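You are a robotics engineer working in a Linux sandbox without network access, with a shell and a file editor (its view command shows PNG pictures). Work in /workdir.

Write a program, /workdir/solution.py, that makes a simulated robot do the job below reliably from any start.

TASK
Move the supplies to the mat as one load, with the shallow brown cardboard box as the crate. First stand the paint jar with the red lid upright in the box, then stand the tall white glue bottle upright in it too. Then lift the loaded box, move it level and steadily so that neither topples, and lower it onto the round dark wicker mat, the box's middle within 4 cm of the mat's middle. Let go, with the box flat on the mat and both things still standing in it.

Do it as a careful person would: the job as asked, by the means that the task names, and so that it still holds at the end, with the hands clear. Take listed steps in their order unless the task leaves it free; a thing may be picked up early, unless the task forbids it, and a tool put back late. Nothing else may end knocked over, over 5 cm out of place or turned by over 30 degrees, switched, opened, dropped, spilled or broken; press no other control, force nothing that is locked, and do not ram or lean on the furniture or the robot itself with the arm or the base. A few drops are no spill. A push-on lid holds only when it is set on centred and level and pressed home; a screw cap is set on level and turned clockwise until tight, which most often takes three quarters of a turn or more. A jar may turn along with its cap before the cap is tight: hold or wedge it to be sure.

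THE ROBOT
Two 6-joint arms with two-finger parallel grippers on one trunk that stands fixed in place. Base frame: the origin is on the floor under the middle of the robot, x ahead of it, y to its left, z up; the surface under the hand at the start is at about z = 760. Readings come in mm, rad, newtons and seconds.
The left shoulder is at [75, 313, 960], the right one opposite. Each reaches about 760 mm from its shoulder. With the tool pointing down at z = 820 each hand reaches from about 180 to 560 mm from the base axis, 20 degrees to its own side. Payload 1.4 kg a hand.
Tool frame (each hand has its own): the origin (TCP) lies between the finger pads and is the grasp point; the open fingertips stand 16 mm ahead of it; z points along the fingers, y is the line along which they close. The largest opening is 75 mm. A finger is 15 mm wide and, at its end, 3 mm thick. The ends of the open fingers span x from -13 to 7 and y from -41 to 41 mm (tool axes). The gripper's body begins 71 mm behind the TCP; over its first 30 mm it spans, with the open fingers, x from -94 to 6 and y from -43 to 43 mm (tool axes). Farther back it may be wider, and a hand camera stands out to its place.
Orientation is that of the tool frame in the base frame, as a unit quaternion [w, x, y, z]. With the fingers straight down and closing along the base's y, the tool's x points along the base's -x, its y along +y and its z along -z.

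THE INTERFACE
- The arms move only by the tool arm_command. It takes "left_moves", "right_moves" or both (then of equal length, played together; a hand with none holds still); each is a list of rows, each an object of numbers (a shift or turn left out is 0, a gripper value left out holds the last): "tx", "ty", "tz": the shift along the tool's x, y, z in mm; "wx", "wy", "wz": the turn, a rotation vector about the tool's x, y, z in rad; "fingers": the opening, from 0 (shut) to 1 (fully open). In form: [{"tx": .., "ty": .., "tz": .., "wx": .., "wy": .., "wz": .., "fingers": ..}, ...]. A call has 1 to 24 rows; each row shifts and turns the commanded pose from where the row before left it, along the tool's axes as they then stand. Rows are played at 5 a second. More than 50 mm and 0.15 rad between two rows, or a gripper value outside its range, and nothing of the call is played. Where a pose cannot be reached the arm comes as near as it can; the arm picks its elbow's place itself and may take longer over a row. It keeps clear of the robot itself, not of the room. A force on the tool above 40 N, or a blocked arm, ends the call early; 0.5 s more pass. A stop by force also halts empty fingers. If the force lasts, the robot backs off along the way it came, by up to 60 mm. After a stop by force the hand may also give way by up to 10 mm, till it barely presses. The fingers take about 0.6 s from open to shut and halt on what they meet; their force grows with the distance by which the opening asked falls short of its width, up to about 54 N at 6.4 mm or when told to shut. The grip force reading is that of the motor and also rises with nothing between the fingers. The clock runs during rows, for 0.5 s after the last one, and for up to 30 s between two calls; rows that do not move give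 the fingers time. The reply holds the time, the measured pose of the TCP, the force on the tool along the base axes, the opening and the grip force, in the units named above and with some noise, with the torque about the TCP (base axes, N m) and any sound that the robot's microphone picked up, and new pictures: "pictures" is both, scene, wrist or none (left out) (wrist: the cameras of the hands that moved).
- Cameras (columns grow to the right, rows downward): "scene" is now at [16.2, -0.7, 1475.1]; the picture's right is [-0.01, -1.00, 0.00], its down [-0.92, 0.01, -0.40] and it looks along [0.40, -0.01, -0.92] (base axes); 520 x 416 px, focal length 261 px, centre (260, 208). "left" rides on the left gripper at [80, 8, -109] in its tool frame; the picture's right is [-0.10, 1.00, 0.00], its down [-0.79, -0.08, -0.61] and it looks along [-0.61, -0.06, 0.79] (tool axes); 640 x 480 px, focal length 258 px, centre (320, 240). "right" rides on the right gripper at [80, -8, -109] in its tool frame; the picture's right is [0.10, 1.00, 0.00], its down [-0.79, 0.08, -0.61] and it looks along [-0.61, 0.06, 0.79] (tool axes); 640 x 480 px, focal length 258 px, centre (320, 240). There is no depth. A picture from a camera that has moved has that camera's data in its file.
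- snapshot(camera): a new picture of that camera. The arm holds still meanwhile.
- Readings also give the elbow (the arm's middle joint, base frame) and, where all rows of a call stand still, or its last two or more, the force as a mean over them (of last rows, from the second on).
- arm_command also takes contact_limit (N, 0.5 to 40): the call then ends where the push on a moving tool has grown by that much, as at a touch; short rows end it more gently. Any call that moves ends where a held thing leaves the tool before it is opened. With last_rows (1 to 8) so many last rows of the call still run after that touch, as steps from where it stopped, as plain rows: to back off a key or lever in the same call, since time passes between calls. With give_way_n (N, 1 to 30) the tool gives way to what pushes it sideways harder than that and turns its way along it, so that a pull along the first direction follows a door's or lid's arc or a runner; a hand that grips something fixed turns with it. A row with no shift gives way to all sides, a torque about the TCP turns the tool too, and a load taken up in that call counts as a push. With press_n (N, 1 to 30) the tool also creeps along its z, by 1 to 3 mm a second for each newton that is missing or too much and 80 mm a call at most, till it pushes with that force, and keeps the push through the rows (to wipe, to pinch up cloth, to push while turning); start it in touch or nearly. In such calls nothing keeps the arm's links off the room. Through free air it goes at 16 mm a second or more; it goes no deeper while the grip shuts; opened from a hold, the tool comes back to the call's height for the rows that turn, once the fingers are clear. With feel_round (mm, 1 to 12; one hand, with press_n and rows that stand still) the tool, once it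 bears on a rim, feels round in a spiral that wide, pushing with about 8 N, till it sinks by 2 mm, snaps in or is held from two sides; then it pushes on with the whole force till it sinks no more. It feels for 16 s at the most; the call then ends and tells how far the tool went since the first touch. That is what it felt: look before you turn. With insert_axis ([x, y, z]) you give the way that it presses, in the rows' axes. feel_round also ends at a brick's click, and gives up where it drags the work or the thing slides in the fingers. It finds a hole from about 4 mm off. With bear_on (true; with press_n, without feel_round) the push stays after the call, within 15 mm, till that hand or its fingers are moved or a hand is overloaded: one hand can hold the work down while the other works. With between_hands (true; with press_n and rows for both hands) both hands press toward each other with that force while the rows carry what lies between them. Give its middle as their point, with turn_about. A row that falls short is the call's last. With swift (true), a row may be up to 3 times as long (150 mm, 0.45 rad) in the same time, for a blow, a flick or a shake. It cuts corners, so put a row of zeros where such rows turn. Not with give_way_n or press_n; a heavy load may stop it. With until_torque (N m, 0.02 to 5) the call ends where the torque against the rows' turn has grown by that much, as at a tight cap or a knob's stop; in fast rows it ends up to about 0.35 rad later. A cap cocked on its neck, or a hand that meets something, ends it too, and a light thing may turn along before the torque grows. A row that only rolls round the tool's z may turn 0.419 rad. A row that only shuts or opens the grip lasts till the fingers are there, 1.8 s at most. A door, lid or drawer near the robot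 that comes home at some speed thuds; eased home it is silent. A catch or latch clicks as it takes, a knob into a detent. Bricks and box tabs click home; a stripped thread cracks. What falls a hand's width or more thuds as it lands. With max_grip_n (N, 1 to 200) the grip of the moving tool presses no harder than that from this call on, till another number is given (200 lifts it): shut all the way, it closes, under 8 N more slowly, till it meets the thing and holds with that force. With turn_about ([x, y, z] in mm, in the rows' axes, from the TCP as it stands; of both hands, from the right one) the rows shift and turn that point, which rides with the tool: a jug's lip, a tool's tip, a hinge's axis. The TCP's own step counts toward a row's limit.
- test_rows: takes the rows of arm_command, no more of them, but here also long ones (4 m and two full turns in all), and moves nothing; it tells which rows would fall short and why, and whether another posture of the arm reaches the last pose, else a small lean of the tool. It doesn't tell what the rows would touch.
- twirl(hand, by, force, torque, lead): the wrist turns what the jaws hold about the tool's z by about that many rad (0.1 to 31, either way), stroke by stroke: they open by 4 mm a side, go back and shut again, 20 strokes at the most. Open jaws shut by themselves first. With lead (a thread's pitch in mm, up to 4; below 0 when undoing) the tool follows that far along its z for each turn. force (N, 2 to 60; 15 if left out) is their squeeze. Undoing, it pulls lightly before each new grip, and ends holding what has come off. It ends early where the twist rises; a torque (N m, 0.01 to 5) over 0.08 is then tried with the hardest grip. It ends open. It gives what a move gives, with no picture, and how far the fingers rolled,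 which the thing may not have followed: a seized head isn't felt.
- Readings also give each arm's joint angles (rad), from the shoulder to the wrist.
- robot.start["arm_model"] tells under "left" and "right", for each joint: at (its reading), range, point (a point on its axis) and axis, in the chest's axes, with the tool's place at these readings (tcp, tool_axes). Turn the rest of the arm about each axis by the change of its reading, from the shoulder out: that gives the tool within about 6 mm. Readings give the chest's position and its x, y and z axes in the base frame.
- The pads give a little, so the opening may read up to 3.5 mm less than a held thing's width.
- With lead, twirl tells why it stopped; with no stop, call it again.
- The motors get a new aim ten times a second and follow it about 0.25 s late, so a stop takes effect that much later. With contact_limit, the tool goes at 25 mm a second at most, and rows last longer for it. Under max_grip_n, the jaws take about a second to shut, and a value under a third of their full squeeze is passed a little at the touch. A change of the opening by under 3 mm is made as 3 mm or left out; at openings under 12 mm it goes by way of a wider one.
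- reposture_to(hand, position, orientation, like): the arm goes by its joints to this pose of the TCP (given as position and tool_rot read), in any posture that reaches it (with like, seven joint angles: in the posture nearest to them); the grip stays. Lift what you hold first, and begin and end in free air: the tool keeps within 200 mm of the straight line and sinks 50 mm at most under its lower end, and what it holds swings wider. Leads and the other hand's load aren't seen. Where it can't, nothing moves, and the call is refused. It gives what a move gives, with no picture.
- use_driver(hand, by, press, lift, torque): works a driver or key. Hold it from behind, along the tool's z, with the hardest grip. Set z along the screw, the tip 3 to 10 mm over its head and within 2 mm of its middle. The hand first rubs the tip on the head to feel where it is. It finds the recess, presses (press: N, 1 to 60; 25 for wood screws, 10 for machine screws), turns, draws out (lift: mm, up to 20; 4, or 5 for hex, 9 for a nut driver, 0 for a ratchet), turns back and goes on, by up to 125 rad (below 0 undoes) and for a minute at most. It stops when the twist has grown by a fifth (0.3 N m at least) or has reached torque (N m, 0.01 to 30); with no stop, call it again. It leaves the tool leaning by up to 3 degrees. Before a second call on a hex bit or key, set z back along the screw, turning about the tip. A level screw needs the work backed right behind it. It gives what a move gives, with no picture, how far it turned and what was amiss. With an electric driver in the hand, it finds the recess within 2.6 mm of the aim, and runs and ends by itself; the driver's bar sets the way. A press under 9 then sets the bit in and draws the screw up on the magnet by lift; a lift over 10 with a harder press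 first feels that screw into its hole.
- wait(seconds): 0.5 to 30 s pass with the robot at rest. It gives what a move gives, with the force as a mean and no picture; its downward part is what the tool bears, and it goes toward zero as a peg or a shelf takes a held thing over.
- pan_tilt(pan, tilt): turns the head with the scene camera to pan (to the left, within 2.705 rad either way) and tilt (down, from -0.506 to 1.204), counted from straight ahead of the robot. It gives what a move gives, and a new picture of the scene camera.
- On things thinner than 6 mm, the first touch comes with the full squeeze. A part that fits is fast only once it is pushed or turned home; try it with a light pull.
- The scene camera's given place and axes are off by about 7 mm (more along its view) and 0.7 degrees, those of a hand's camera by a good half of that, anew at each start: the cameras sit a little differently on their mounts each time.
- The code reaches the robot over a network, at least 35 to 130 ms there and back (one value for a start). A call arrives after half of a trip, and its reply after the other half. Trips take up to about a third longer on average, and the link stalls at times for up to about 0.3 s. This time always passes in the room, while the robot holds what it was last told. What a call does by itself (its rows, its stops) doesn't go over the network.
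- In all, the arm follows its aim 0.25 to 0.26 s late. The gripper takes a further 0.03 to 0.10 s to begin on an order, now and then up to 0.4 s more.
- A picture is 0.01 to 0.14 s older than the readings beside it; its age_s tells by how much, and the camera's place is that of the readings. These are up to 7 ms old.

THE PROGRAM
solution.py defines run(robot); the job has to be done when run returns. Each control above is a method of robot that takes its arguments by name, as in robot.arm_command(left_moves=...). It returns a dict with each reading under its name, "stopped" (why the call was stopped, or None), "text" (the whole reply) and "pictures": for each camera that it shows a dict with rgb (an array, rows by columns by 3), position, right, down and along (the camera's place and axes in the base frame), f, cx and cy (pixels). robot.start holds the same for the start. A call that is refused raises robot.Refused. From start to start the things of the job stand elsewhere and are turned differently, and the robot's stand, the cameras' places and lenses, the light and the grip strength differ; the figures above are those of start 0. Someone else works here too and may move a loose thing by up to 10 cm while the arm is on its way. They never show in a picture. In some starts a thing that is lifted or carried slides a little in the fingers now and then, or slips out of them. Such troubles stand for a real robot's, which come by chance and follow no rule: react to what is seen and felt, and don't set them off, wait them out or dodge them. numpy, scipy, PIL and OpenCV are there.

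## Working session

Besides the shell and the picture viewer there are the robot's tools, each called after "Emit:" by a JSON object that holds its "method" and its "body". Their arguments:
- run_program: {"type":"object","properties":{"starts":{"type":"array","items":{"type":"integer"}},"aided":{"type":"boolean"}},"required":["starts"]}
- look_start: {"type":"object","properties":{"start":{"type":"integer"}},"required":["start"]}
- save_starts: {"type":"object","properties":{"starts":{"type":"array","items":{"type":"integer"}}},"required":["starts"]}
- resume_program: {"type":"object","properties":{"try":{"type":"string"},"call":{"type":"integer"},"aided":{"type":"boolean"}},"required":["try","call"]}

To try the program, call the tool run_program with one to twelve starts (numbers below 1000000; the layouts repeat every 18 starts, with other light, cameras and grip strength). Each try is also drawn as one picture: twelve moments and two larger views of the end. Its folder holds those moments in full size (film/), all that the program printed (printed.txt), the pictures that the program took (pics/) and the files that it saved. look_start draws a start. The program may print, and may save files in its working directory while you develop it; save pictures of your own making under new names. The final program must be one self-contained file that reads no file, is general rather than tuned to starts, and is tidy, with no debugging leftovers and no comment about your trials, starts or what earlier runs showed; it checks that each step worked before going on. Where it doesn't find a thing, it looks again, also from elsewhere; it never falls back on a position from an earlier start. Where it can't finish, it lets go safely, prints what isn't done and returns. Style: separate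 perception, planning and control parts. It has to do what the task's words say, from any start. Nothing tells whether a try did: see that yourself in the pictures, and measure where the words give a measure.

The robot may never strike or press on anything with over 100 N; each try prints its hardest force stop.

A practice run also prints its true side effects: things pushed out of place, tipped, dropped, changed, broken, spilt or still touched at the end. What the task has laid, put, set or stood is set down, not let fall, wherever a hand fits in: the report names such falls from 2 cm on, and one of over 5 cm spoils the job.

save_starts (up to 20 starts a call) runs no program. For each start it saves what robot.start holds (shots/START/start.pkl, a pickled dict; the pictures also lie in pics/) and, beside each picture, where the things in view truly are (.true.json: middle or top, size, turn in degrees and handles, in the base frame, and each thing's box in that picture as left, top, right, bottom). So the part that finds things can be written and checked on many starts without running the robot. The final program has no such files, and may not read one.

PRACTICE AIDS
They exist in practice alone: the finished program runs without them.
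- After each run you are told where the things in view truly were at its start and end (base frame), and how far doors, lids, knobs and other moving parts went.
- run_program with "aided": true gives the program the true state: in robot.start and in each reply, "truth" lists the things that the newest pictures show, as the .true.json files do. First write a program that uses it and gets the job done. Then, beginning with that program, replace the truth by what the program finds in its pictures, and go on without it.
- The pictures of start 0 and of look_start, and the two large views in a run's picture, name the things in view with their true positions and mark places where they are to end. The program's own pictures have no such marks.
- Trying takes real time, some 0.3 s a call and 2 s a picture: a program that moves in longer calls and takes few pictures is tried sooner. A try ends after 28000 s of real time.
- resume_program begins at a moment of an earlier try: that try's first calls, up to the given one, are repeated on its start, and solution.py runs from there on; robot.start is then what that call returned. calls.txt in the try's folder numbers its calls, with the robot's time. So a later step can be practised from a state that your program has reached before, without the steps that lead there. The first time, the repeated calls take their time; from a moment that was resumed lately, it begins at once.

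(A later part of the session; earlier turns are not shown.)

Emit:
{"method": "run_program", "body": {"starts": [1000,1001,1002,1003,1004,1005,1006,1007,1008,1009,1010,1011], "aided": false}}

```text
start 1000: the program ran to its end; ended at 336 s after 164 calls; force stops 0; side effects: white glue tipped; picture: runs/020_start1000/film.png
truly, at the start (base frame, mm): barn red paint jar middle [373.0, 259.0, 794.0], turned 44.0 degrees; gift box top [440.0, 110.0, 764.0], turned 0.0 degrees; glue bottle middle [325.0, 395.0, 847.0], turned -170.0 degrees; gift box middle [440.0, 110.0, 790.0], turned 0.0 degrees; wicker mat middle [490.0, -200.0, 764.0], turned -90.0 degrees; blank plaque middle [635.0, 230.0, 766.0], turned -86.0 degrees; wood offcut middle [645.0, 93.0, 764.0], turned -50.0 degrees; rough plaque middle [630.0, 430.0, 766.0], turned -95.0 degrees
truly, at the end (base frame, mm): barn red paint jar middle [388.0, 63.0, 802.0], turned 34.0 degrees; gift box top [453.0, 56.0, 769.0], turned -1.0 degrees; glue bottle middle [554.0, 100.0, 817.0], turned 136.0 degrees; gift box middle [453.0, 57.0, 795.0], turned -1.0 degrees; wicker mat middle [490.0, -200.0, 764.0], turned -90.0 degrees
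truly, parts that move: loaded glue stick slides from 0 (shut) to 126 (open) mm: 0 at the start, 0 to 0 on the way, 0 at the end
Setback: stopped in row 11 (right hand): the held thing left the tool
Setback: the right hand does not see the bottle
Setback: the right hand does not see the bottle
Setback: the right hand does not see the bottle
Setback: the right hand does not see the bottle
Setback: the right hand does not see the bottle
Setback: the right hand does not see the bottle
Setback: the right hand does not see the bottle
Setback: the right hand does not see the bottle
Setback: the right hand does not see the bottle
Setback: the right hand does not see the bottle
Setback: the right hand does not see the bottle
Not done: the box is not on the middle of the mat

start 1001: the program ran to its end; ended at 193 s after 100 calls; force stops 0; side effects: none; picture: runs/020_start1001/film.png
truly, at the start (base frame, mm): barn red paint jar middle [417.0, 308.0, 794.0], turned -33.0 degrees; gift box top [353.0, 133.0, 764.0], turned -1.0 degrees; glue bottle middle [320.0, 439.0, 847.0], turned -171.0 degrees; gift box middle [353.0, 133.0, 790.0], turned -1.0 degrees; wicker mat middle [440.0, -200.0, 764.0], turned -90.0 degrees; rough plaque middle [580.0, 430.0, 766.0], turned -95.0 degrees; blank plaque middle [585.0, 230.0, 766.0], turned -86.0 degrees; wood offcut middle [569.0, 41.0, 764.0], turned -105.0 degrees; wood offcut middle [595.0, 93.0, 764.0], turned -50.0 degrees
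truly, at the end (base frame, mm): barn red paint jar middle [368.0, -199.0, 806.0], turned -73.0 degrees; gift box top [435.0, -196.0, 772.0], turned -1.0 degrees; glue bottle middle [479.0, -181.0, 859.0], turned 134.0 degrees; gift box middle [435.0, -196.0, 798.0], turned -1.0 degrees; wicker mat middle [440.0, -200.0, 764.0], turned -90.0 degrees
truly, parts that move: loaded glue stick slides from 0 (shut) to 126 (open) mm: 0 at the start, 0 to 0 on the way, 0 at the end; glue gun trigger turns from 0 (shut) to 17 (open) degrees: -0 at the start, -0 to -0 on the way, -0 at the end
Done: the box is on the mat, and the jar and the bottle stand in it.

start 1002: the program ran to its end; ended at 188 s after 100 calls; force stops 0; side effects: none; picture: runs/020_start1002/film.png
truly, at the start (base frame, mm): barn red paint jar middle [412.0, 358.0, 794.0], turned -51.0 degrees; gift box top [490.0, 110.0, 764.0], turned 0.0 degrees; glue bottle middle [463.0, 456.0, 847.0], turned -144.0 degrees; gift box middle [490.0, 110.0, 790.0], turned 0.0 degrees; wicker mat middle [540.0, -200.0, 764.0], turned -90.0 degrees
truly, at the end (base frame, mm): barn red paint jar middle [464.0, -205.0, 806.0], turned -90.0 degrees; gift box top [528.0, -199.0, 772.0], turned -1.0 degrees; glue bottle middle [565.0, -186.0, 859.0], turned 173.0 degrees; gift box middle [528.0, -199.0, 798.0], turned -1.0 degrees; wicker mat middle [540.0, -200.0, 764.0], turned -90.0 degrees
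truly, parts that move: loaded glue stick slides from 0 (shut) to 126 (open) mm: 0 at the start, 0 to 0 on the way, 0 at the end; glue gun trigger turns from 0 (shut) to 17 (open) degrees: -0 at the start, -0 to -0 on the way, -0 at the end
Done: the box is on the mat, and the jar and the bottle stand in it.

start 1003: the program ran to its end; ended at 234 s after 128 calls; force stops 0; side effects: none; picture: runs/020_start1003/film.png
truly, at the start (base frame, mm): barn red paint jar middle [490.0, 163.0, 794.0], turned 89.0 degrees; gift box top [490.0, 10.0, 764.0], turned 0.0 degrees; glue bottle middle [542.0, 294.0, 847.0], turned 94.0 degrees; gift box middle [490.0, 10.0, 790.0], turned 0.0 degrees; wicker mat middle [540.0, -300.0, 764.0], turned -90.0 degrees; blank plaque middle [685.0, 130.0, 766.0], turned -86.0 degrees; rough plaque middle [680.0, 330.0, 766.0], turned -95.0 degrees
truly, at the end (base frame, mm): barn red paint jar middle [470.0, -303.0, 806.0], turned 67.0 degrees; gift box top [533.0, -297.0, 772.0], turned 0.0 degrees; glue bottle middle [569.0, -283.0, 859.0], turned 47.0 degrees; gift box middle [533.0, -297.0, 798.0], turned 0.0 degrees; wicker mat middle [540.0, -300.0, 764.0], turned -90.0 degrees
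truly, parts that move: loaded glue stick slides from 0 (shut) to 126 (open) mm: 0 at the start, 0 to 0 on the way, 0 at the end; glue gun trigger turns from 0 (shut) to 17 (open) degrees: -0 at the start, -0 to -0 on the way, -0 at the end
Setback: stopped in row 5 (left hand): the held thing left the tool
Done: the box is on the mat, and the jar and the bottle stand in it.

start 1004: the program ran to its end; ended at 186 s after 100 calls; force stops 0; side effects: none; picture: runs/020_start1004/film.png
truly, at the start (base frame, mm): barn red paint jar middle [418.0, 223.0, 794.0], turned 31.0 degrees; gift box top [440.0, 60.0, 764.0], turned 0.0 degrees; glue bottle middle [482.0, 415.0, 847.0], turned 116.0 degrees; gift box middle [440.0, 60.0, 790.0], turned 0.0 degrees; wicker mat middle [490.0, -250.0, 764.0], turned -90.0 degrees
truly, at the end (base frame, mm): barn red paint jar middle [413.0, -255.0, 806.0], turned 3.0 degrees; gift box top [477.0, -250.0, 772.0], turned -1.0 degrees; glue bottle middle [513.0, -236.0, 859.0], turned 70.0 degrees; gift box middle [477.0, -250.0, 798.0], turned -1.0 degrees; wicker mat middle [490.0, -250.0, 764.0], turned -90.0 degrees
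truly, parts that move: loaded glue stick slides from 0 (shut) to 126 (open) mm: 0 at the start, 0 to 0 on the way, 0 at the end; glue gun trigger turns from 0 (shut) to 17 (open) degrees: -0 at the start, -0 to -0 on the way, -0 at the end
Done: the box is on the mat, and the jar and the bottle stand in it.

start 1005: the program ran to its end; ended at 182 s after 97 calls; force stops 0; side effects: none; picture: runs/020_start1005/film.png
truly, at the start (base frame, mm): barn red paint jar middle [299.0, 176.0, 794.0], turned 99.0 degrees; gift box top [390.0, 10.0, 764.0], turned 0.0 degrees; glue bottle middle [415.0, 244.0, 847.0], turned -57.0 degrees; gift box middle [390.0, 10.0, 790.0], turned 0.0 degrees; wicker mat middle [440.0, -300.0, 764.0], turned -90.0 degrees; blank plaque middle [585.0, 130.0, 766.0], turned -86.0 degrees; rough plaque middle [580.0, 330.0, 766.0], turned -95.0 degrees; wood offcut middle [595.0, -7.0, 764.0], turned -50.0 degrees; foam brush middle [716.0, 145.0, 766.0], turned 82.0 degrees; month bar middle [669.0, -268.0, 765.0], turned 87.0 degrees; sanding block middle [705.0, 350.0, 775.0], turned -82.0 degrees
truly, at the end (base frame, mm): barn red paint jar middle [369.0, -306.0, 806.0], turned 77.0 degrees; gift box top [432.0, -298.0, 772.0], turned -1.0 degrees; glue bottle middle [452.0, -286.0, 859.0], turned -99.0 degrees; gift box middle [432.0, -298.0, 798.0], turned -1.0 degrees; wicker mat middle [440.0, -300.0, 764.0], turned -90.0 degrees
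truly, parts that move: loaded glue stick slides from 0 (shut) to 126 (open) mm: 0 at the start, 0 to 0 on the way, 0 at the end; glue gun trigger turns from 0 (shut) to 17 (open) degrees: -0 at the start, -0 to -0 on the way, -0 at the end
Done: the box is on the mat, and the jar and the bottle stand in it.

start 1006: the program ran to its end; ended at 191 s after 97 calls; force stops 0; side effects: none; picture: runs/020_start1006/film.png
truly, at the start (base frame, mm): barn red paint jar middle [474.0, 282.0, 794.0], turned -81.0 degrees; gift box top [440.0, 110.0, 764.0], turned 0.0 degrees; glue bottle middle [424.0, 379.0, 847.0], turned 66.0 degrees; gift box middle [440.0, 110.0, 790.0], turned 0.0 degrees; wicker mat middle [490.0, -200.0, 764.0], turned -90.0 degrees; blank plaque middle [635.0, 230.0, 766.0], turned -86.0 degrees
truly, at the end (base frame, mm): barn red paint jar middle [414.0, -203.0, 806.0], turned -156.0 degrees; gift box top [480.0, -201.0, 772.0], turned -1.0 degrees; glue bottle middle [497.0, -187.0, 859.0], turned 29.0 degrees; gift box middle [480.0, -201.0, 798.0], turned -1.0 degrees; wicker mat middle [490.0, -200.0, 764.0], turned -90.0 degrees
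truly, parts that move: loaded glue stick slides from 0 (shut) to 126 (open) mm: 0 at the start, 0 to 0 on the way, 0 at the end; glue gun trigger turns from 0 (shut) to 17 (open) degrees: -0 at the start, -0 to -0 on the way, -0 at the end
Done: the box is on the mat, and the jar and the bottle stand in it.

start 1007: the program ran to its end; ended at 299 s after 162 calls; force stops 0; side effects: none; picture: runs/020_start1007/film.png
truly, at the start (base frame, mm): barn red paint jar middle [476.0, 242.0, 794.0], turned -177.0 degrees; gift box top [440.0, 60.0, 764.0], turned 0.0 degrees; glue bottle middle [392.0, 380.0, 847.0], turned -41.0 degrees; gift box middle [440.0, 60.0, 790.0], turned 0.0 degrees; wicker mat middle [490.0, -250.0, 764.0], turned -90.0 degrees; blank plaque middle [635.0, 180.0, 766.0], turned -86.0 degrees; rough plaque middle [630.0, 380.0, 766.0], turned -95.0 degrees
truly, at the end (base frame, mm): barn red paint jar middle [414.0, -251.0, 806.0], turned 126.0 degrees; gift box top [478.0, -246.0, 772.0], turned 0.0 degrees; glue bottle middle [514.0, -230.0, 859.0], turned -91.0 degrees; gift box middle [478.0, -246.0, 798.0], turned 0.0 degrees; wicker mat middle [490.0, -250.0, 764.0], turned -90.0 degrees
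truly, parts that move: loaded glue stick slides from 0 (shut) to 126 (open) mm: 0 at the start, 0 to 0 on the way, 0 at the end; glue gun trigger turns from 0 (shut) to 17 (open) degrees: -0 at the start, -0 to -0 on the way, -0 at the end
Setback: the left hand does not see the jar
Setback: stopped in row 5 (right hand): the held thing left the tool
Setback: stopped in row 8 (right hand): the held thing left the tool
Done: the box is on the mat, and the jar and the bottle stand in it.

start 1008: the program ran to its end; ended at 247 s after 136 calls; force stops 0; side effects: none; picture: runs/020_start1008/film.png
truly, at the start (base frame, mm): barn red paint jar middle [479.0, 198.0, 794.0], turned 74.0 degrees; gift box top [401.0, 32.0, 764.0], turned -11.0 degrees; glue bottle middle [472.0, 367.0, 847.0], turned 152.0 degrees; gift box middle [401.0, 32.0, 790.0], turned -11.0 degrees; wicker mat middle [490.0, -300.0, 764.0], turned -90.0 degrees; wood offcut middle [619.0, -59.0, 764.0], turned -105.0 degrees; wood offcut middle [645.0, -7.0, 764.0], turned -50.0 degrees
truly, at the end (base frame, mm): barn red paint jar middle [427.0, -284.0, 806.0], turned 44.0 degrees; gift box top [490.0, -297.0, 772.0], turned -9.0 degrees; glue bottle middle [533.0, -284.0, 859.0], turned 114.0 degrees; gift box middle [490.0, -297.0, 798.0], turned -9.0 degrees; wicker mat middle [490.0, -300.0, 764.0], turned -90.0 degrees
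truly, parts that move: loaded glue stick slides from 0 (shut) to 126 (open) mm: 0 at the start, 0 to 0 on the way, 0 at the end; glue gun trigger turns from 0 (shut) to 17 (open) degrees: -0 at the start, -0 to -0 on the way, -0 at the end
Setback: the box has slid down to the fingertips
Done: the box is on the mat, and the jar and the bottle stand in it.

start 1009: the program ran to its end; ended at 301 s after 160 calls; force stops 0; side effects: none; picture: runs/020_start1009/film.png
truly, at the start (base frame, mm): barn red paint jar middle [502.0, 238.0, 794.0], turned 70.0 degrees; gift box top [490.0, 60.0, 764.0], turned 0.0 degrees; glue bottle middle [375.0, 310.0, 847.0], turned -82.0 degrees; gift box middle [490.0, 60.0, 790.0], turned 0.0 degrees; wicker mat middle [540.0, -250.0, 764.0], turned -90.0 degrees; blank plaque middle [685.0, 180.0, 766.0], turned -86.0 degrees; rough plaque middle [680.0, 380.0, 766.0], turned -95.0 degrees
truly, at the end (base frame, mm): barn red paint jar middle [472.0, -234.0, 806.0], turned 21.0 degrees; gift box top [535.0, -248.0, 772.0], turned 0.0 degrees; glue bottle middle [576.0, -205.0, 859.0], turned -116.0 degrees; gift box middle [535.0, -248.0, 798.0], turned 0.0 degrees; wicker mat middle [540.0, -250.0, 764.0], turned -90.0 degrees
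truly, parts that move: loaded glue stick slides from 0 (shut) to 126 (open) mm: 0 at the start, 0 to 0 on the way, 0 at the end; glue gun trigger turns from 0 (shut) to 17 (open) degrees: -0 at the start, -0 to -0 on the way, -0 at the end
Setback: stopped in row 7 (right hand): the held thing left the tool
Setback: stopped in row 4 (right hand): the held thing left the tool
Done: the box is on the mat, and the jar and the bottle stand in it.

start 1010: the program ran to its end; ended at 203 s after 107 calls; force stops 0; side effects: none; picture: runs/020_start1010/film.png
truly, at the start (base frame, mm): barn red paint jar middle [381.0, 218.0, 794.0], turned -1.0 degrees; gift box top [440.0, 60.0, 764.0], turned 0.0 degrees; glue bottle middle [396.0, 374.0, 847.0], turned -125.0 degrees; gift box middle [440.0, 60.0, 790.0], turned 0.0 degrees; wicker mat middle [490.0, -250.0, 764.0], turned -90.0 degrees; wood offcut middle [645.0, 43.0, 764.0], turned -50.0 degrees; blank plaque middle [635.0, 180.0, 766.0], turned -86.0 degrees
truly, at the end (base frame, mm): barn red paint jar middle [423.0, -250.0, 806.0], turned -29.0 degrees; gift box top [486.0, -247.0, 772.0], turned -1.0 degrees; glue bottle middle [522.0, -233.0, 859.0], turned -168.0 degrees; gift box middle [486.0, -247.0, 798.0], turned -1.0 degrees; wicker mat middle [490.0, -250.0, 764.0], turned -90.0 degrees
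truly, parts that move: loaded glue stick slides from 0 (shut) to 126 (open) mm: 0 at the start, 0 to 0 on the way, 0 at the end; glue gun trigger turns from 0 (shut) to 17 (open) degrees: -0 at the start, -0 to -0 on the way, -0 at the end
Done: the box is on the mat, and the jar and the bottle stand in it.

start 1011: the program ran to its end; ended at 403 s after 199 calls; force stops 0; side effects: white glue tipped; picture: runs/020_start1011/film.png
truly, at the start (base frame, mm): barn red paint jar middle [339.0, 217.0, 794.0], turned 11.0 degrees; gift box top [390.0, 60.0, 764.0], turned 0.0 degrees; glue bottle middle [411.0, 412.0, 847.0], turned -71.0 degrees; gift box middle [390.0, 60.0, 790.0], turned 0.0 degrees; wicker mat middle [440.0, -250.0, 764.0], turned -90.0 degrees; blank plaque middle [585.0, 180.0, 766.0], turned -86.0 degrees; rough plaque middle [580.0, 380.0, 766.0], turned -95.0 degrees; wood offcut middle [595.0, 43.0, 764.0], turned -50.0 degrees
truly, at the end (base frame, mm): barn red paint jar middle [332.0, -5.0, 803.0], turned -22.0 degrees; gift box top [404.0, 2.0, 769.0], turned 1.0 degrees; glue bottle middle [372.0, 44.0, 787.0], turned -103.0 degrees; gift box middle [403.0, 4.0, 795.0], turned 1.0 degrees; wicker mat middle [440.0, -250.0, 764.0], turned -90.0 degrees
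truly, parts that move: loaded glue stick slides from 0 (shut) to 126 (open) mm: 0 at the start, 0 to 0 on the way, 0 at the end
Setback: the bottle has slid down to the fingertips
Setback: the box is not seen in the fingers
Setback: the left hand does not see the bottle
Setback: the left hand does not see the bottle
Setback: the left hand does not see the bottle
Setback: the left hand does not see the bottle
Setback: the left hand does not see the bottle
Setback: the left hand does not see the bottle
Setback: the left hand does not see the bottle
Setback: the left hand does not see the bottle
Setback: the left hand does not see the bottle
Setback: the left hand does not see the bottle
Not done: the bottle does not stand in the box; the box is not on the middle of the mat
```

View /workdir/runs/020_start1000/film.png

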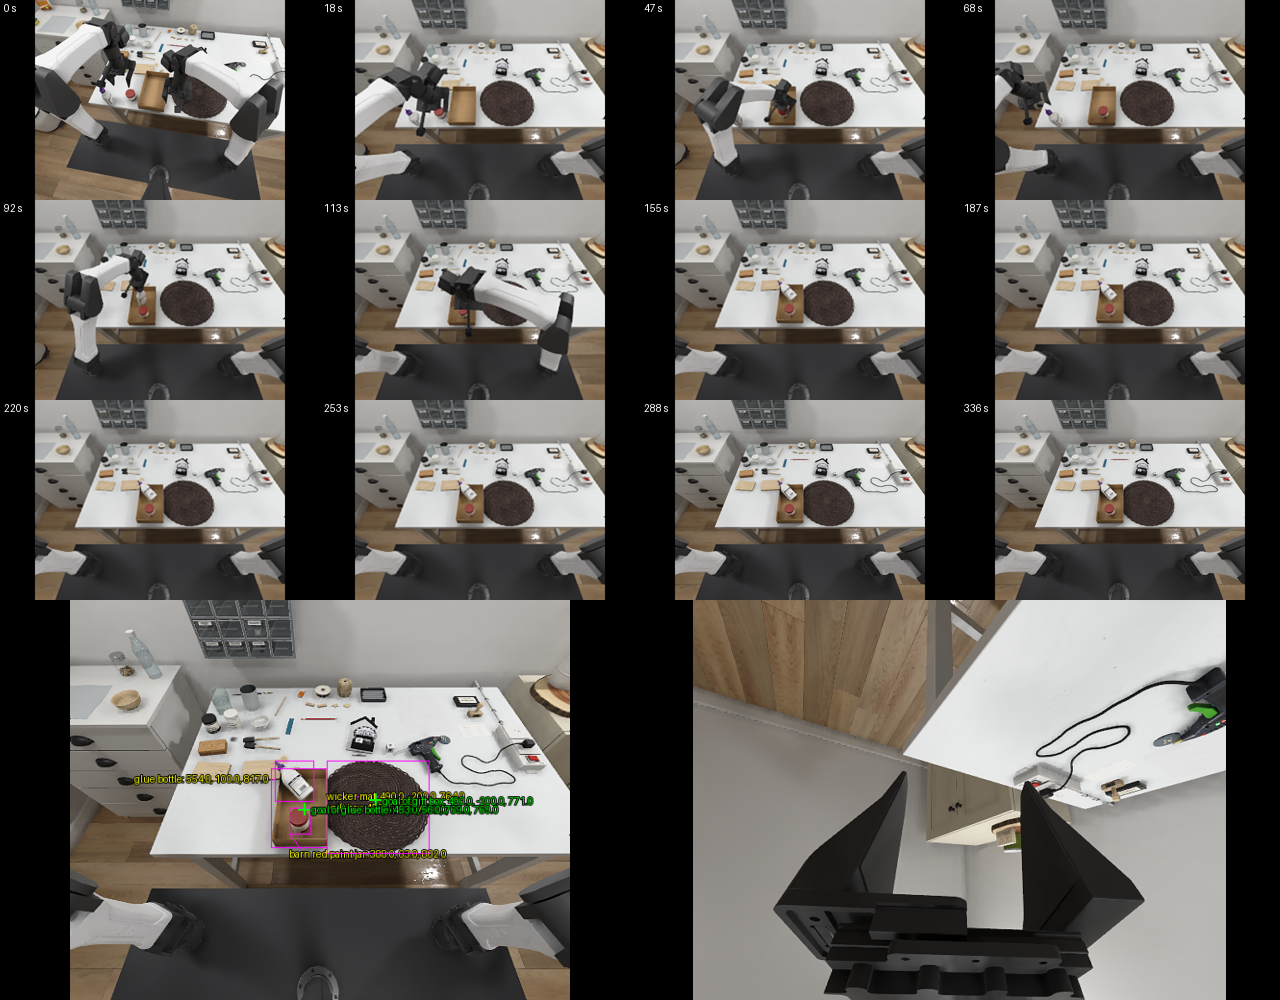

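```bash
cd /workdir && for s in 1000 1011; do echo == $s; ls runs/020_start$s/pics | grep right.png | tr '\n' ' '; echo; done; head -3 runs/020_start1000/calls.txt | cut -c1-200; sed -n '80,92p' runs/020_start1000/calls.txt | cut -c1-170; echo; sed -n '104,122p' runs/020_start1011/calls.txt | cut -c1-170
```

```text
== 1000
000_right.png 080_right.png 083_right.png 086_right.png 088_right.png 090_right.png 093_right.png 095_right.png 099_right.png 101_right.png 116_right.png 123_right.png 131_right.png 139_right.png 147_right.png 155_right.png 163_right.png 171_right.png 179_right.png 187_right.png 194_right.png 
== 1011
000_right.png 123_right.png 127_right.png 129_right.png 131_right.png 134_right.png 137_right.png 139_right.png 142_right.png 
1 3.8 s arm_command
2 5.5 s arm_command
3 10.7 s arm_command
80 139.6 s arm_command
81 142.8 s arm_command
82 143.8 s wait
83 144.8 s arm_command
84 146.1 s arm_command
85 148.1 s arm_command
86 149.9 s arm_command
87 155.0 s arm_command
88 156.1 s pan_tilt
89 158.1 s arm_command
90 163.5 s arm_command
91 164.4 s arm_command
92 165.2 s arm_command

104 181.3 s arm_command
105 182.0 s arm_command
106 184.5 s arm_command
107 185.2 s arm_command
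108 186.8 s arm_command
109 187.6 s arm_command
110 190.6 s arm_command
111 192.1 s arm_command
112 192.9 s arm_command
113 194.3 s arm_command
114 195.1 s arm_command
115 198.3 s arm_command
116 199.1 s arm_command
117 200.2 s wait
118 203.7 s arm_command
119 204.7 s arm_command
120 206.0 s arm_command
121 208.0 s arm_command
122 209.8 s arm_command
```

```bash
cd /workdir; wc -l src/*.py; cat src/a_head.py; cat src/c_planning.py
```

```text
  179 src/a_head.py
  351 src/b_perception.py
  239 src/c_planning.py
  158 src/d_control.py
  297 src/e_job.py
 1224 total
"""Stand the paint jar and the glue bottle in the box, then carry the box onto the mat.

The head camera finds the four things. Each hand then fits their known outlines in its own
pictures, which tells both where they are and where the hand truly is. The left hand loads
the box; the right hand pinches a long wall and carries it. After every step, and after
anything unexpected, the table is surveyed again and the next step follows from what is seen.

Lengths are in mm, angles in rad, and a pose is a 4 x 4 matrix in the base frame.
"""

from dataclasses import dataclass, field
from itertools import product

import cv2
import numpy as np
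from scipy.linalg import block_diag
from scipy.spatial.transform import Rotation

TABLE_Z = 760.0
DEG = np.pi / 180


class Setback(Exception):
    """A step did not go as planned; the job goes on from a fresh look."""


# ======================================================================================
# Geometry
# ======================================================================================

def rotation(vector):
    return cv2.Rodrigues(np.asarray(vector, float))[0]


def make_pose(place, axes=None):
    pose = np.eye(4)
    pose[:3, 3] = place
    if axes is not None:
        pose[:3, :3] = axes
    return pose


def transform(pose, points):
    return np.asarray(points, float) @ pose[:3, :3].T + pose[:3, 3]


def inverse(pose):
    return make_pose(-pose[:3, :3].T @ pose[:3, 3], pose[:3, :3].T)


def nudged(pose, step):
    """The pose shifted by step[:3] and turned about its own origin by step[3:]."""
    return make_pose(pose[:3, 3] + step[:3], rotation(step[3:]) @ pose[:3, :3])


def step_between(start, end):
    turn = Rotation.from_matrix(end[:3, :3] @ start[:3, :3].T).as_rotvec()
    return np.r_[end[:3, 3] - start[:3, 3], turn]


def raised(pose, height):
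    return make_pose(pose[:3, 3] + [0, 0, height], pose[:3, :3])


def at_height(pose, z):
    return raised(pose, z - pose[2, 3])


def distance(a, b):
    return float(np.linalg.norm(a[:3, 3] - b[:3, 3]))


def heading(pose):
    return float(np.arctan2(pose[1, 0], pose[0, 0]))


def lean(pose):
    """The angle between a thing's own up and the vertical."""
    return float(np.arccos(np.clip(pose[2, 2], -1, 1)))


def upright(place, yaw=0.0):
    return make_pose(place, rotation([0, 0, yaw]))


def tool_pose(place, yaw, tilt):
    """A hand whose fingers point down, tilted forward toward the direction yaw."""
    return make_pose(place, rotation([0, 0, yaw]) @ rotation([0, np.pi - tilt, 0]))


def facing(tool):
    """The yaw of a hand."""
    return float(np.arctan2(-tool[0, 1], tool[1, 1]))


def ring(radius, z, count=40):
    angle = np.arange(count) * 2 * np.pi / count
    return np.c_[radius * np.cos(angle), radius * np.sin(angle), np.full(count, float(z))]


def rings(*profile, count=40):
    return np.vstack([ring(radius, z, count) for radius, z in profile])


def grid(xs, ys, zs):
    return np.array(list(product(xs, ys, zs)), float)


def without(things, *names):
    return {name: value for name, value in things.items() if name not in names}


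# ======================================================================================
# The things, each in its own frame with the origin under the middle of its foot
# ======================================================================================

@dataclass
class Shape:
    """What a thing looks like."""
    parts: list                # (colour, corners of a convex part, roughness of its edge)
    solid: np.ndarray = None   # corners of all of it, for what it hides
    colour: str = None         # the colour by which a search knows it
    inside: np.ndarray = None  # points that must show that colour ...
    low: np.ndarray = None     # ... and pairs of points around it, one of which must not
    high: np.ndarray = None
    pitch: float = 6.0         # spacing of the places tried in a search
    yaws: tuple = (0.0,)
    share: float = 0.6         # of its outline that has to show; glare may wash out the rest


BOX_HALF = np.array([140.0, 85.0])
BOX_HEIGHT, BOX_FLOOR, BOX_WALL = 60.0, 4.0, 3.0
MAT_RADIUS, MAT_HEIGHT = 195.0, 8.0
PROFILES = {  # (radius, z); the oval bottle is taken at its widest
    "jar": [(31, 0), (31, 68)],
    "bottle": [(33, 0), (33, 100), (13, 131), (14.5, 148), (7, 150), (3, 175)],
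}
WEIGHTS = {"jar": 2.0, "bottle": 2.8, "box": 0.8}  # newtons
CENTRES = {"jar": (0, 0, 34), "bottle": (0, 0, 60), "box": (0, 0, 18)}
SUPPLIES = ("jar", "bottle")


def box_border(margin, z):
    x, y = BOX_HALF + margin
    return np.r_[grid(np.linspace(-120, 120, 6), (-y, y), [z]),
                 grid((-x, x), np.linspace(-65, 65, 4), [z])]


BOX_CORNERS = grid(np.linspace(-140, 140, 8), np.linspace(-85, 85, 5), (0, BOX_HEIGHT))
MAT_CORNERS = rings((MAT_RADIUS, 1), (MAT_RADIUS, 6), count=64)
SHAPES = {
    "box": Shape(
        [("card", BOX_CORNERS, 0.3)], BOX_CORNERS, "card",
        np.r_[box_border(-14, BOX_HEIGHT), grid((-70, 0, 70), (-25, 25), [BOX_HEIGHT])],
        box_border(22, 0), box_border(22, BOX_HEIGHT),
        pitch=14.0, yaws=tuple(np.arange(-90, 90, 6) * DEG)),
    "mat": Shape(
        [("dim", MAT_CORNERS, 2.5)], MAT_CORNERS, "wicker",
        ring(175, 6, 24), ring(220, 0, 24), ring(220, 8, 24), pitch=12.0),
    "jar": Shape(
        [("red", rings((30.3, 53), (30.3, 68)), 0.3)], rings(*PROFILES["jar"]), "red",
        np.r_[ring(20, 68, 8), [[0, 0, 68]]], ring(44, 53, 10), ring(44, 68, 10), share=0.4),
    "bottle": Shape(
        [("purple", rings((14.4, 132.8), (14.4, 147.7), count=24), 0.3),
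         ("purple", rings((7.2, 150), (3.2, 175), count=12), 0.3)],
        rings(*PROFILES["bottle"], count=16), "purple",
        np.r_[ring(7, 141, 4), grid([0], [0], (148, 157, 165))],
        np.r_[ring(27, 133, 8), grid([0], [0], (198, 206, 214))],
        np.r_[ring(27, 148, 8), grid([0], [0], (198, 206, 214))], pitch=4.0),
}

FULL_OPENING = 75.0
FINGER = np.array([  # corners of one finger in the tool frame, y counted outward from its pad
    [6.4, 0, 15], [6.5, 2.5, 14.8], [-4.7, 0, 14.6], [6.5, 7, -11.1], [-21, 0, -4],
    [6.5, 23.1, -50], [6.5, 23, -70.7], [-65, 0, -72]])


def finger_corners(opening):
    return [FINGER * [1, side, 1] + [0, side * opening / 2, 0] for side in (-1, 1)]


# ======================================================================================
# Planning
# ======================================================================================

TRAVEL_Z = 1015.0     # a hand at this height passes over everything
LOOK_TILT = 20 * DEG  # a hand at this tilt sees what is under it and ahead
ROOM = 25.0           # wanted between the hand, or what it holds, and anything else ...
LEAST_ROOM = 5.0      # ... and needed
GRASP_HEIGHTS = {"jar": 52.0, "bottle": 148.0, "box": 36.0}
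TILTS = {"jar": (20, 15, 25, 30, 10, 35, 40), "bottle": (20, 25, 30, 15, 35, 40, 50, 60),
         "box": (25, 20, 30, 15, 34)}
SWINGS = np.array([0, -15, 15, -30, 30, -45, 45, -60, 60, -80, 80]) * DEG
SLOTS = {"jar": (-60, -8, BOX_FLOOR), "bottle": (42, 14, BOX_FLOOR)}  # they balance each other
COLUMNS = {"jar": [(31, 68)],  # (radius, height)
           "bottle": [(33, 108), (26, 122), (15, 150), (7, 175)]}
PINCH_OPENING = 38.0
BOX_LIFT = 30.0


class Chain:
    """The joints of one arm."""

    JOINTS = [0, 1, 3, 4, 5, 6]                      # the six of the seven readings that move
    WEIGHING = np.array([1, 1, 1, 100, 100, 100.0])  # mm that one rad counts for

    def __init__(self, start, side):
        model = start["arm_model"][side]
        chest = make_pose(start["chest position"], np.array(start["chest axes"]).T)
        self.home = np.array(model["at"])[self.JOINTS]
        self.low, self.high = np.array(model["range"])[self.JOINTS].T + [[0.04], [-0.04]]
        self.low[2] += 0.3    # the elbow is never stretched right out ...
        self.high[3] -= 0.05  # ... nor the wrist bent right down
        self.points = transform(chest, np.array(model["point"])[self.JOINTS])
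        self.axes = np.array(model["axis"])[self.JOINTS] @ chest[:3, :3].T
        self.tool = chest @ make_pose(model["tcp"], np.array(model["tool_axes"]).T)
        self.tool[:3, :3] = Rotation.from_matrix(self.tool[:3, :3]).as_matrix()

    def forward(self, joints):
        """The tool's pose, and how it shifts and turns with each joint."""
        pose, points, axes = np.eye(4), [], []
        for point, axis, angle in zip(self.points, self.axes, joints - self.home):
            points.append(transform(pose, point))
            axes.append(pose[:3, :3] @ axis)
            turn = rotation(axis * angle)
            pose = pose @ make_pose(point - turn @ point, turn)
        pose = pose @ self.tool
        return pose, np.c_[np.cross(axes, pose[:3, 3] - points), axes].T

    def solve(self, goal, joints, bounded=True):
        """The joint angles that come nearest to a pose, and by how much they miss it."""
        low, high = (self.low, self.high) if bounded else (-np.inf, np.inf)
        for _ in range(30):
            pose, slopes = self.forward(joints)
            error = step_between(pose, goal) * self.WEIGHING
            slopes = slopes * self.WEIGHING[:, None]
            pull = slopes.T @ error
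            slopes[:, ((joints <= low) & (pull < 0)) | ((joints >= high) & (pull > 0))] = 0
            step = np.linalg.solve(slopes.T @ slopes + 30 * np.eye(6), slopes.T @ error)
            size = np.abs(step).max()
            joints = np.clip(joints + step * min(1, 0.4 / (size + 1e-9)), low, high)
            if size < 1e-4:
                break
        return joints, float(np.linalg.norm(error))

    def ease(self, pose):
        """At least 1 where the arm reaches a pose in comfort, below 0 where it does not."""
        joints, miss = self.solve(pose, self.home)
        return min((joints - self.low).min(), (self.high - joints).min()) / 0.15 - miss

    def bearing(self, place):
        x, y = place[:2] - self.points[0, :2]
        return float(np.arctan2(y, x))

    def between(self, start, end, share):
        """A pose on the way that swings about the shoulder from one pose to another."""
        pose = nudged(start, share * step_between(start, end))
        ends = [start[:3, 3], end[:3, 3]]
        bearing = np.interp(share, (0, 1), [self.bearing(place) for place in ends])
        radius = np.interp(share, (0, 1), np.linalg.norm((ends - self.points[0])[:, :2], axis=1))
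        pose[:2, 3] = self.points[0, :2] + radius * np.array([np.cos(bearing), np.sin(bearing)])
        return pose


def hand_points(opening):
    """Points all over the hand, in the tool frame: fingers, body, wrist and camera."""
    fingers = [(corners[:, None] + corners[None]).reshape(-1, 3) / 2
               for corners in finger_corners(opening)]
    across = np.linspace(-94, 6, 5)
    return np.vstack(fingers + [
        grid(across, np.linspace(-43, 43, 5), (-71, -101)),
        grid(across, np.linspace(-50, 50, 5), (-125, -155)),
        grid((35, 60, 80, 100), (-26, 0, 26), (-92, -126))])


def clearance(points, things):
    """The distance from the points to the nearest wall or supply."""
    gaps = [np.inf]
    for name, pose in things.items():
        local = transform(inverse(pose), points)
        if name == "box":
            beyond = np.abs(local[:, :2]) - BOX_HALF + BOX_WALL / 2
            aside = np.linalg.norm(np.maximum(beyond, 0), axis=1) - np.minimum(beyond.max(1), 0)
            gaps.append(np.hypot(aside, np.maximum(local[:, 2] - BOX_HEIGHT, 0)).min())
        for radius, height in COLUMNS.get(name, ()):
            aside = np.maximum(np.linalg.norm(local[:, :2], axis=1) - radius, 0)
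            gaps.append(np.hypot(aside, np.maximum(local[:, 2] - height, 0)).min())
    return float(min(gaps))


def room(points, things, wanted=ROOM):
    """At least 1 where the points have the room that is wanted, below 0 where they may touch."""
    return (clearance(points, things) - LEAST_ROOM) / (wanted - LEAST_ROOM)


def workable(candidates, margins):
    """The candidates whose margins all reach 1, in order; failing those, the best above 0."""
    best, best_margin = None, 0.0
    for candidate in candidates:
        margin = 1.0
        for value in margins(candidate):
            margin = min(margin, value)
            if margin < 1 and margin <= best_margin:
                break
        if margin >= 1:
            yield candidate
        if margin > best_margin:
            best, best_margin = candidate, margin
    if 0 < best_margin < 1:
        yield best


def plan_hover(chain, spot, yaw):
    """A pose high over a spot, drawn in and tilted further until the arm is at ease."""
    inward = -rotation([0, 0, chain.bearing(spot)])[:, 0]
    poses = [tool_pose([*spot[:2], TRAVEL_Z] + 10 * step * inward, yaw, LOOK_TILT + step * DEG)
             for step in range(13)]
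    return max(poses, key=lambda pose: min(chain.ease(pose), 1))


def plan_grasps(chain, things, name, veer):
    """Poses of the hand on a supply, in the supply's frame: the best one for each tilt."""
    points, others = hand_points(FULL_OPENING), without(things, name)
    spot = transform(things[name], [0, 0, GRASP_HEIGHTS[name]])

    def margins(tool):
        yield room(transform(tool, points), others)
        yield chain.ease(tool)
        yield chain.ease(raised(tool, 90))

    best = [next(workable((tool_pose(spot, chain.bearing(spot) + veer + swing, tilt * DEG)
                           for swing in SWINGS), margins), None) for tilt in TILTS[name]]
    return [inverse(things[name]) @ tool
            for tool in workable((tool for tool in best if tool is not None), margins)]


def plan_place(chain, things, name, grasps):
    """One of the grasps, and the pose in the box's frame at which it can stand the supply."""
    box, others = things["box"], without(things, name)
    points = hand_points(FULL_OPENING)
    shifts = grid(np.arange(-120, 121, 20), (0, 20, -20), [0])
    slots = SLOTS[name] + shifts[np.argsort(np.linalg.norm(shifts, axis=1), kind="stable")]

    def candidates():
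        for slot in slots[np.abs(slots[:, 0]) < BOX_HALF[0] - 45]:
            bearing = chain.bearing(transform(box, slot)) - heading(box)
            for grasp, swing in product(grasps, SWINGS[:5]):
                yield grasp, upright(slot, bearing + swing - facing(grasp))

    def margins(candidate):
        grasp, place = candidate
        tool = box @ place @ grasp
        yield room(transform(box @ place, SHAPES[name].solid), others)
        yield room(transform(tool, points), others)
        yield chain.ease(tool)
        yield chain.ease(raised(tool, 90))

    return next(workable(candidates(), margins), None)


def plan_route(chain, things, name, grasp, start, end):
    """The lowest free way for a held supply: tool poses over its start, midway and its end."""
    points = np.vstack([hand_points(FULL_OPENING), transform(inverse(grasp), SHAPES[name].solid)])
    others = without(things, name)

    def candidates():
        for height, swerve in product((90, 110, 140, 175, 210), (0, -50, 50, -100, 100)):
            first, last = (raised(pose, TABLE_Z + height - pose[2, 3]) @ grasp
                           for pose in (start, end))
            middle = chain.between(first, last, 0.5)
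            bearing = chain.bearing(middle[:3, 3])
            middle[:2, 3] += swerve * np.array([np.cos(bearing), np.sin(bearing)])
            yield first, middle, last

    def margins(route):
        for a, b in zip(route, route[1:]):
            for share in np.linspace(0, 1, 10):
                yield room(transform(chain.between(a, b, share), points), others)
        for pose in route:
            yield chain.ease(pose) + 1

    return next(workable(candidates(), margins), None)


def plan_landing(things, name, grasp, pose, origin):
    """The nearest free place for a held supply, between where it hangs and where it stood."""
    points = np.vstack([hand_points(FULL_OPENING), transform(inverse(grasp), SHAPES[name].solid)])
    for share in np.linspace(0, 1, 15):
        place = nudged(pose, share * step_between(pose, origin))
        place = rested({**things, name: upright(place[:3, 3], heading(place))}, name)
        if clearance(transform(place @ grasp, points), without(things, name)) > 0.6 * ROOM:
            break
    return place


def weight_of(things, names):
    """The weight of some things together, and where it acts."""
    weights = [WEIGHTS[name] for name in names]
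    centres = [transform(things[name], CENTRES[name]) for name in names]
    return sum(weights), np.average(centres, axis=0, weights=weights)


def plan_pinch(chain, things, wall, goal):
    """The hand's pose on a long wall (wall = -1: the right one), in the box's frame."""
    box, points = things["box"], hand_points(PINCH_OPENING)
    balance = transform(inverse(box), weight_of(things, ("box",) + SUPPLIES)[1])[0]

    def candidates():
        for shift, tilt in product((0, -12, 12, -25, 25, -40), TILTS["box"]):
            spot = [balance + shift, wall * (BOX_HALF[1] - BOX_WALL / 2), GRASP_HEIGHTS["box"]]
            yield tool_pose(spot, 0, tilt * DEG)

    def margins(pinch):
        yield room(transform(box @ pinch, points), without(things, "box"), 0.6 * ROOM)
        for pose in (box, goal):
            yield chain.ease(raised(pose, BOX_LIFT) @ pinch)

    return next(workable(candidates(), margins), None)
```

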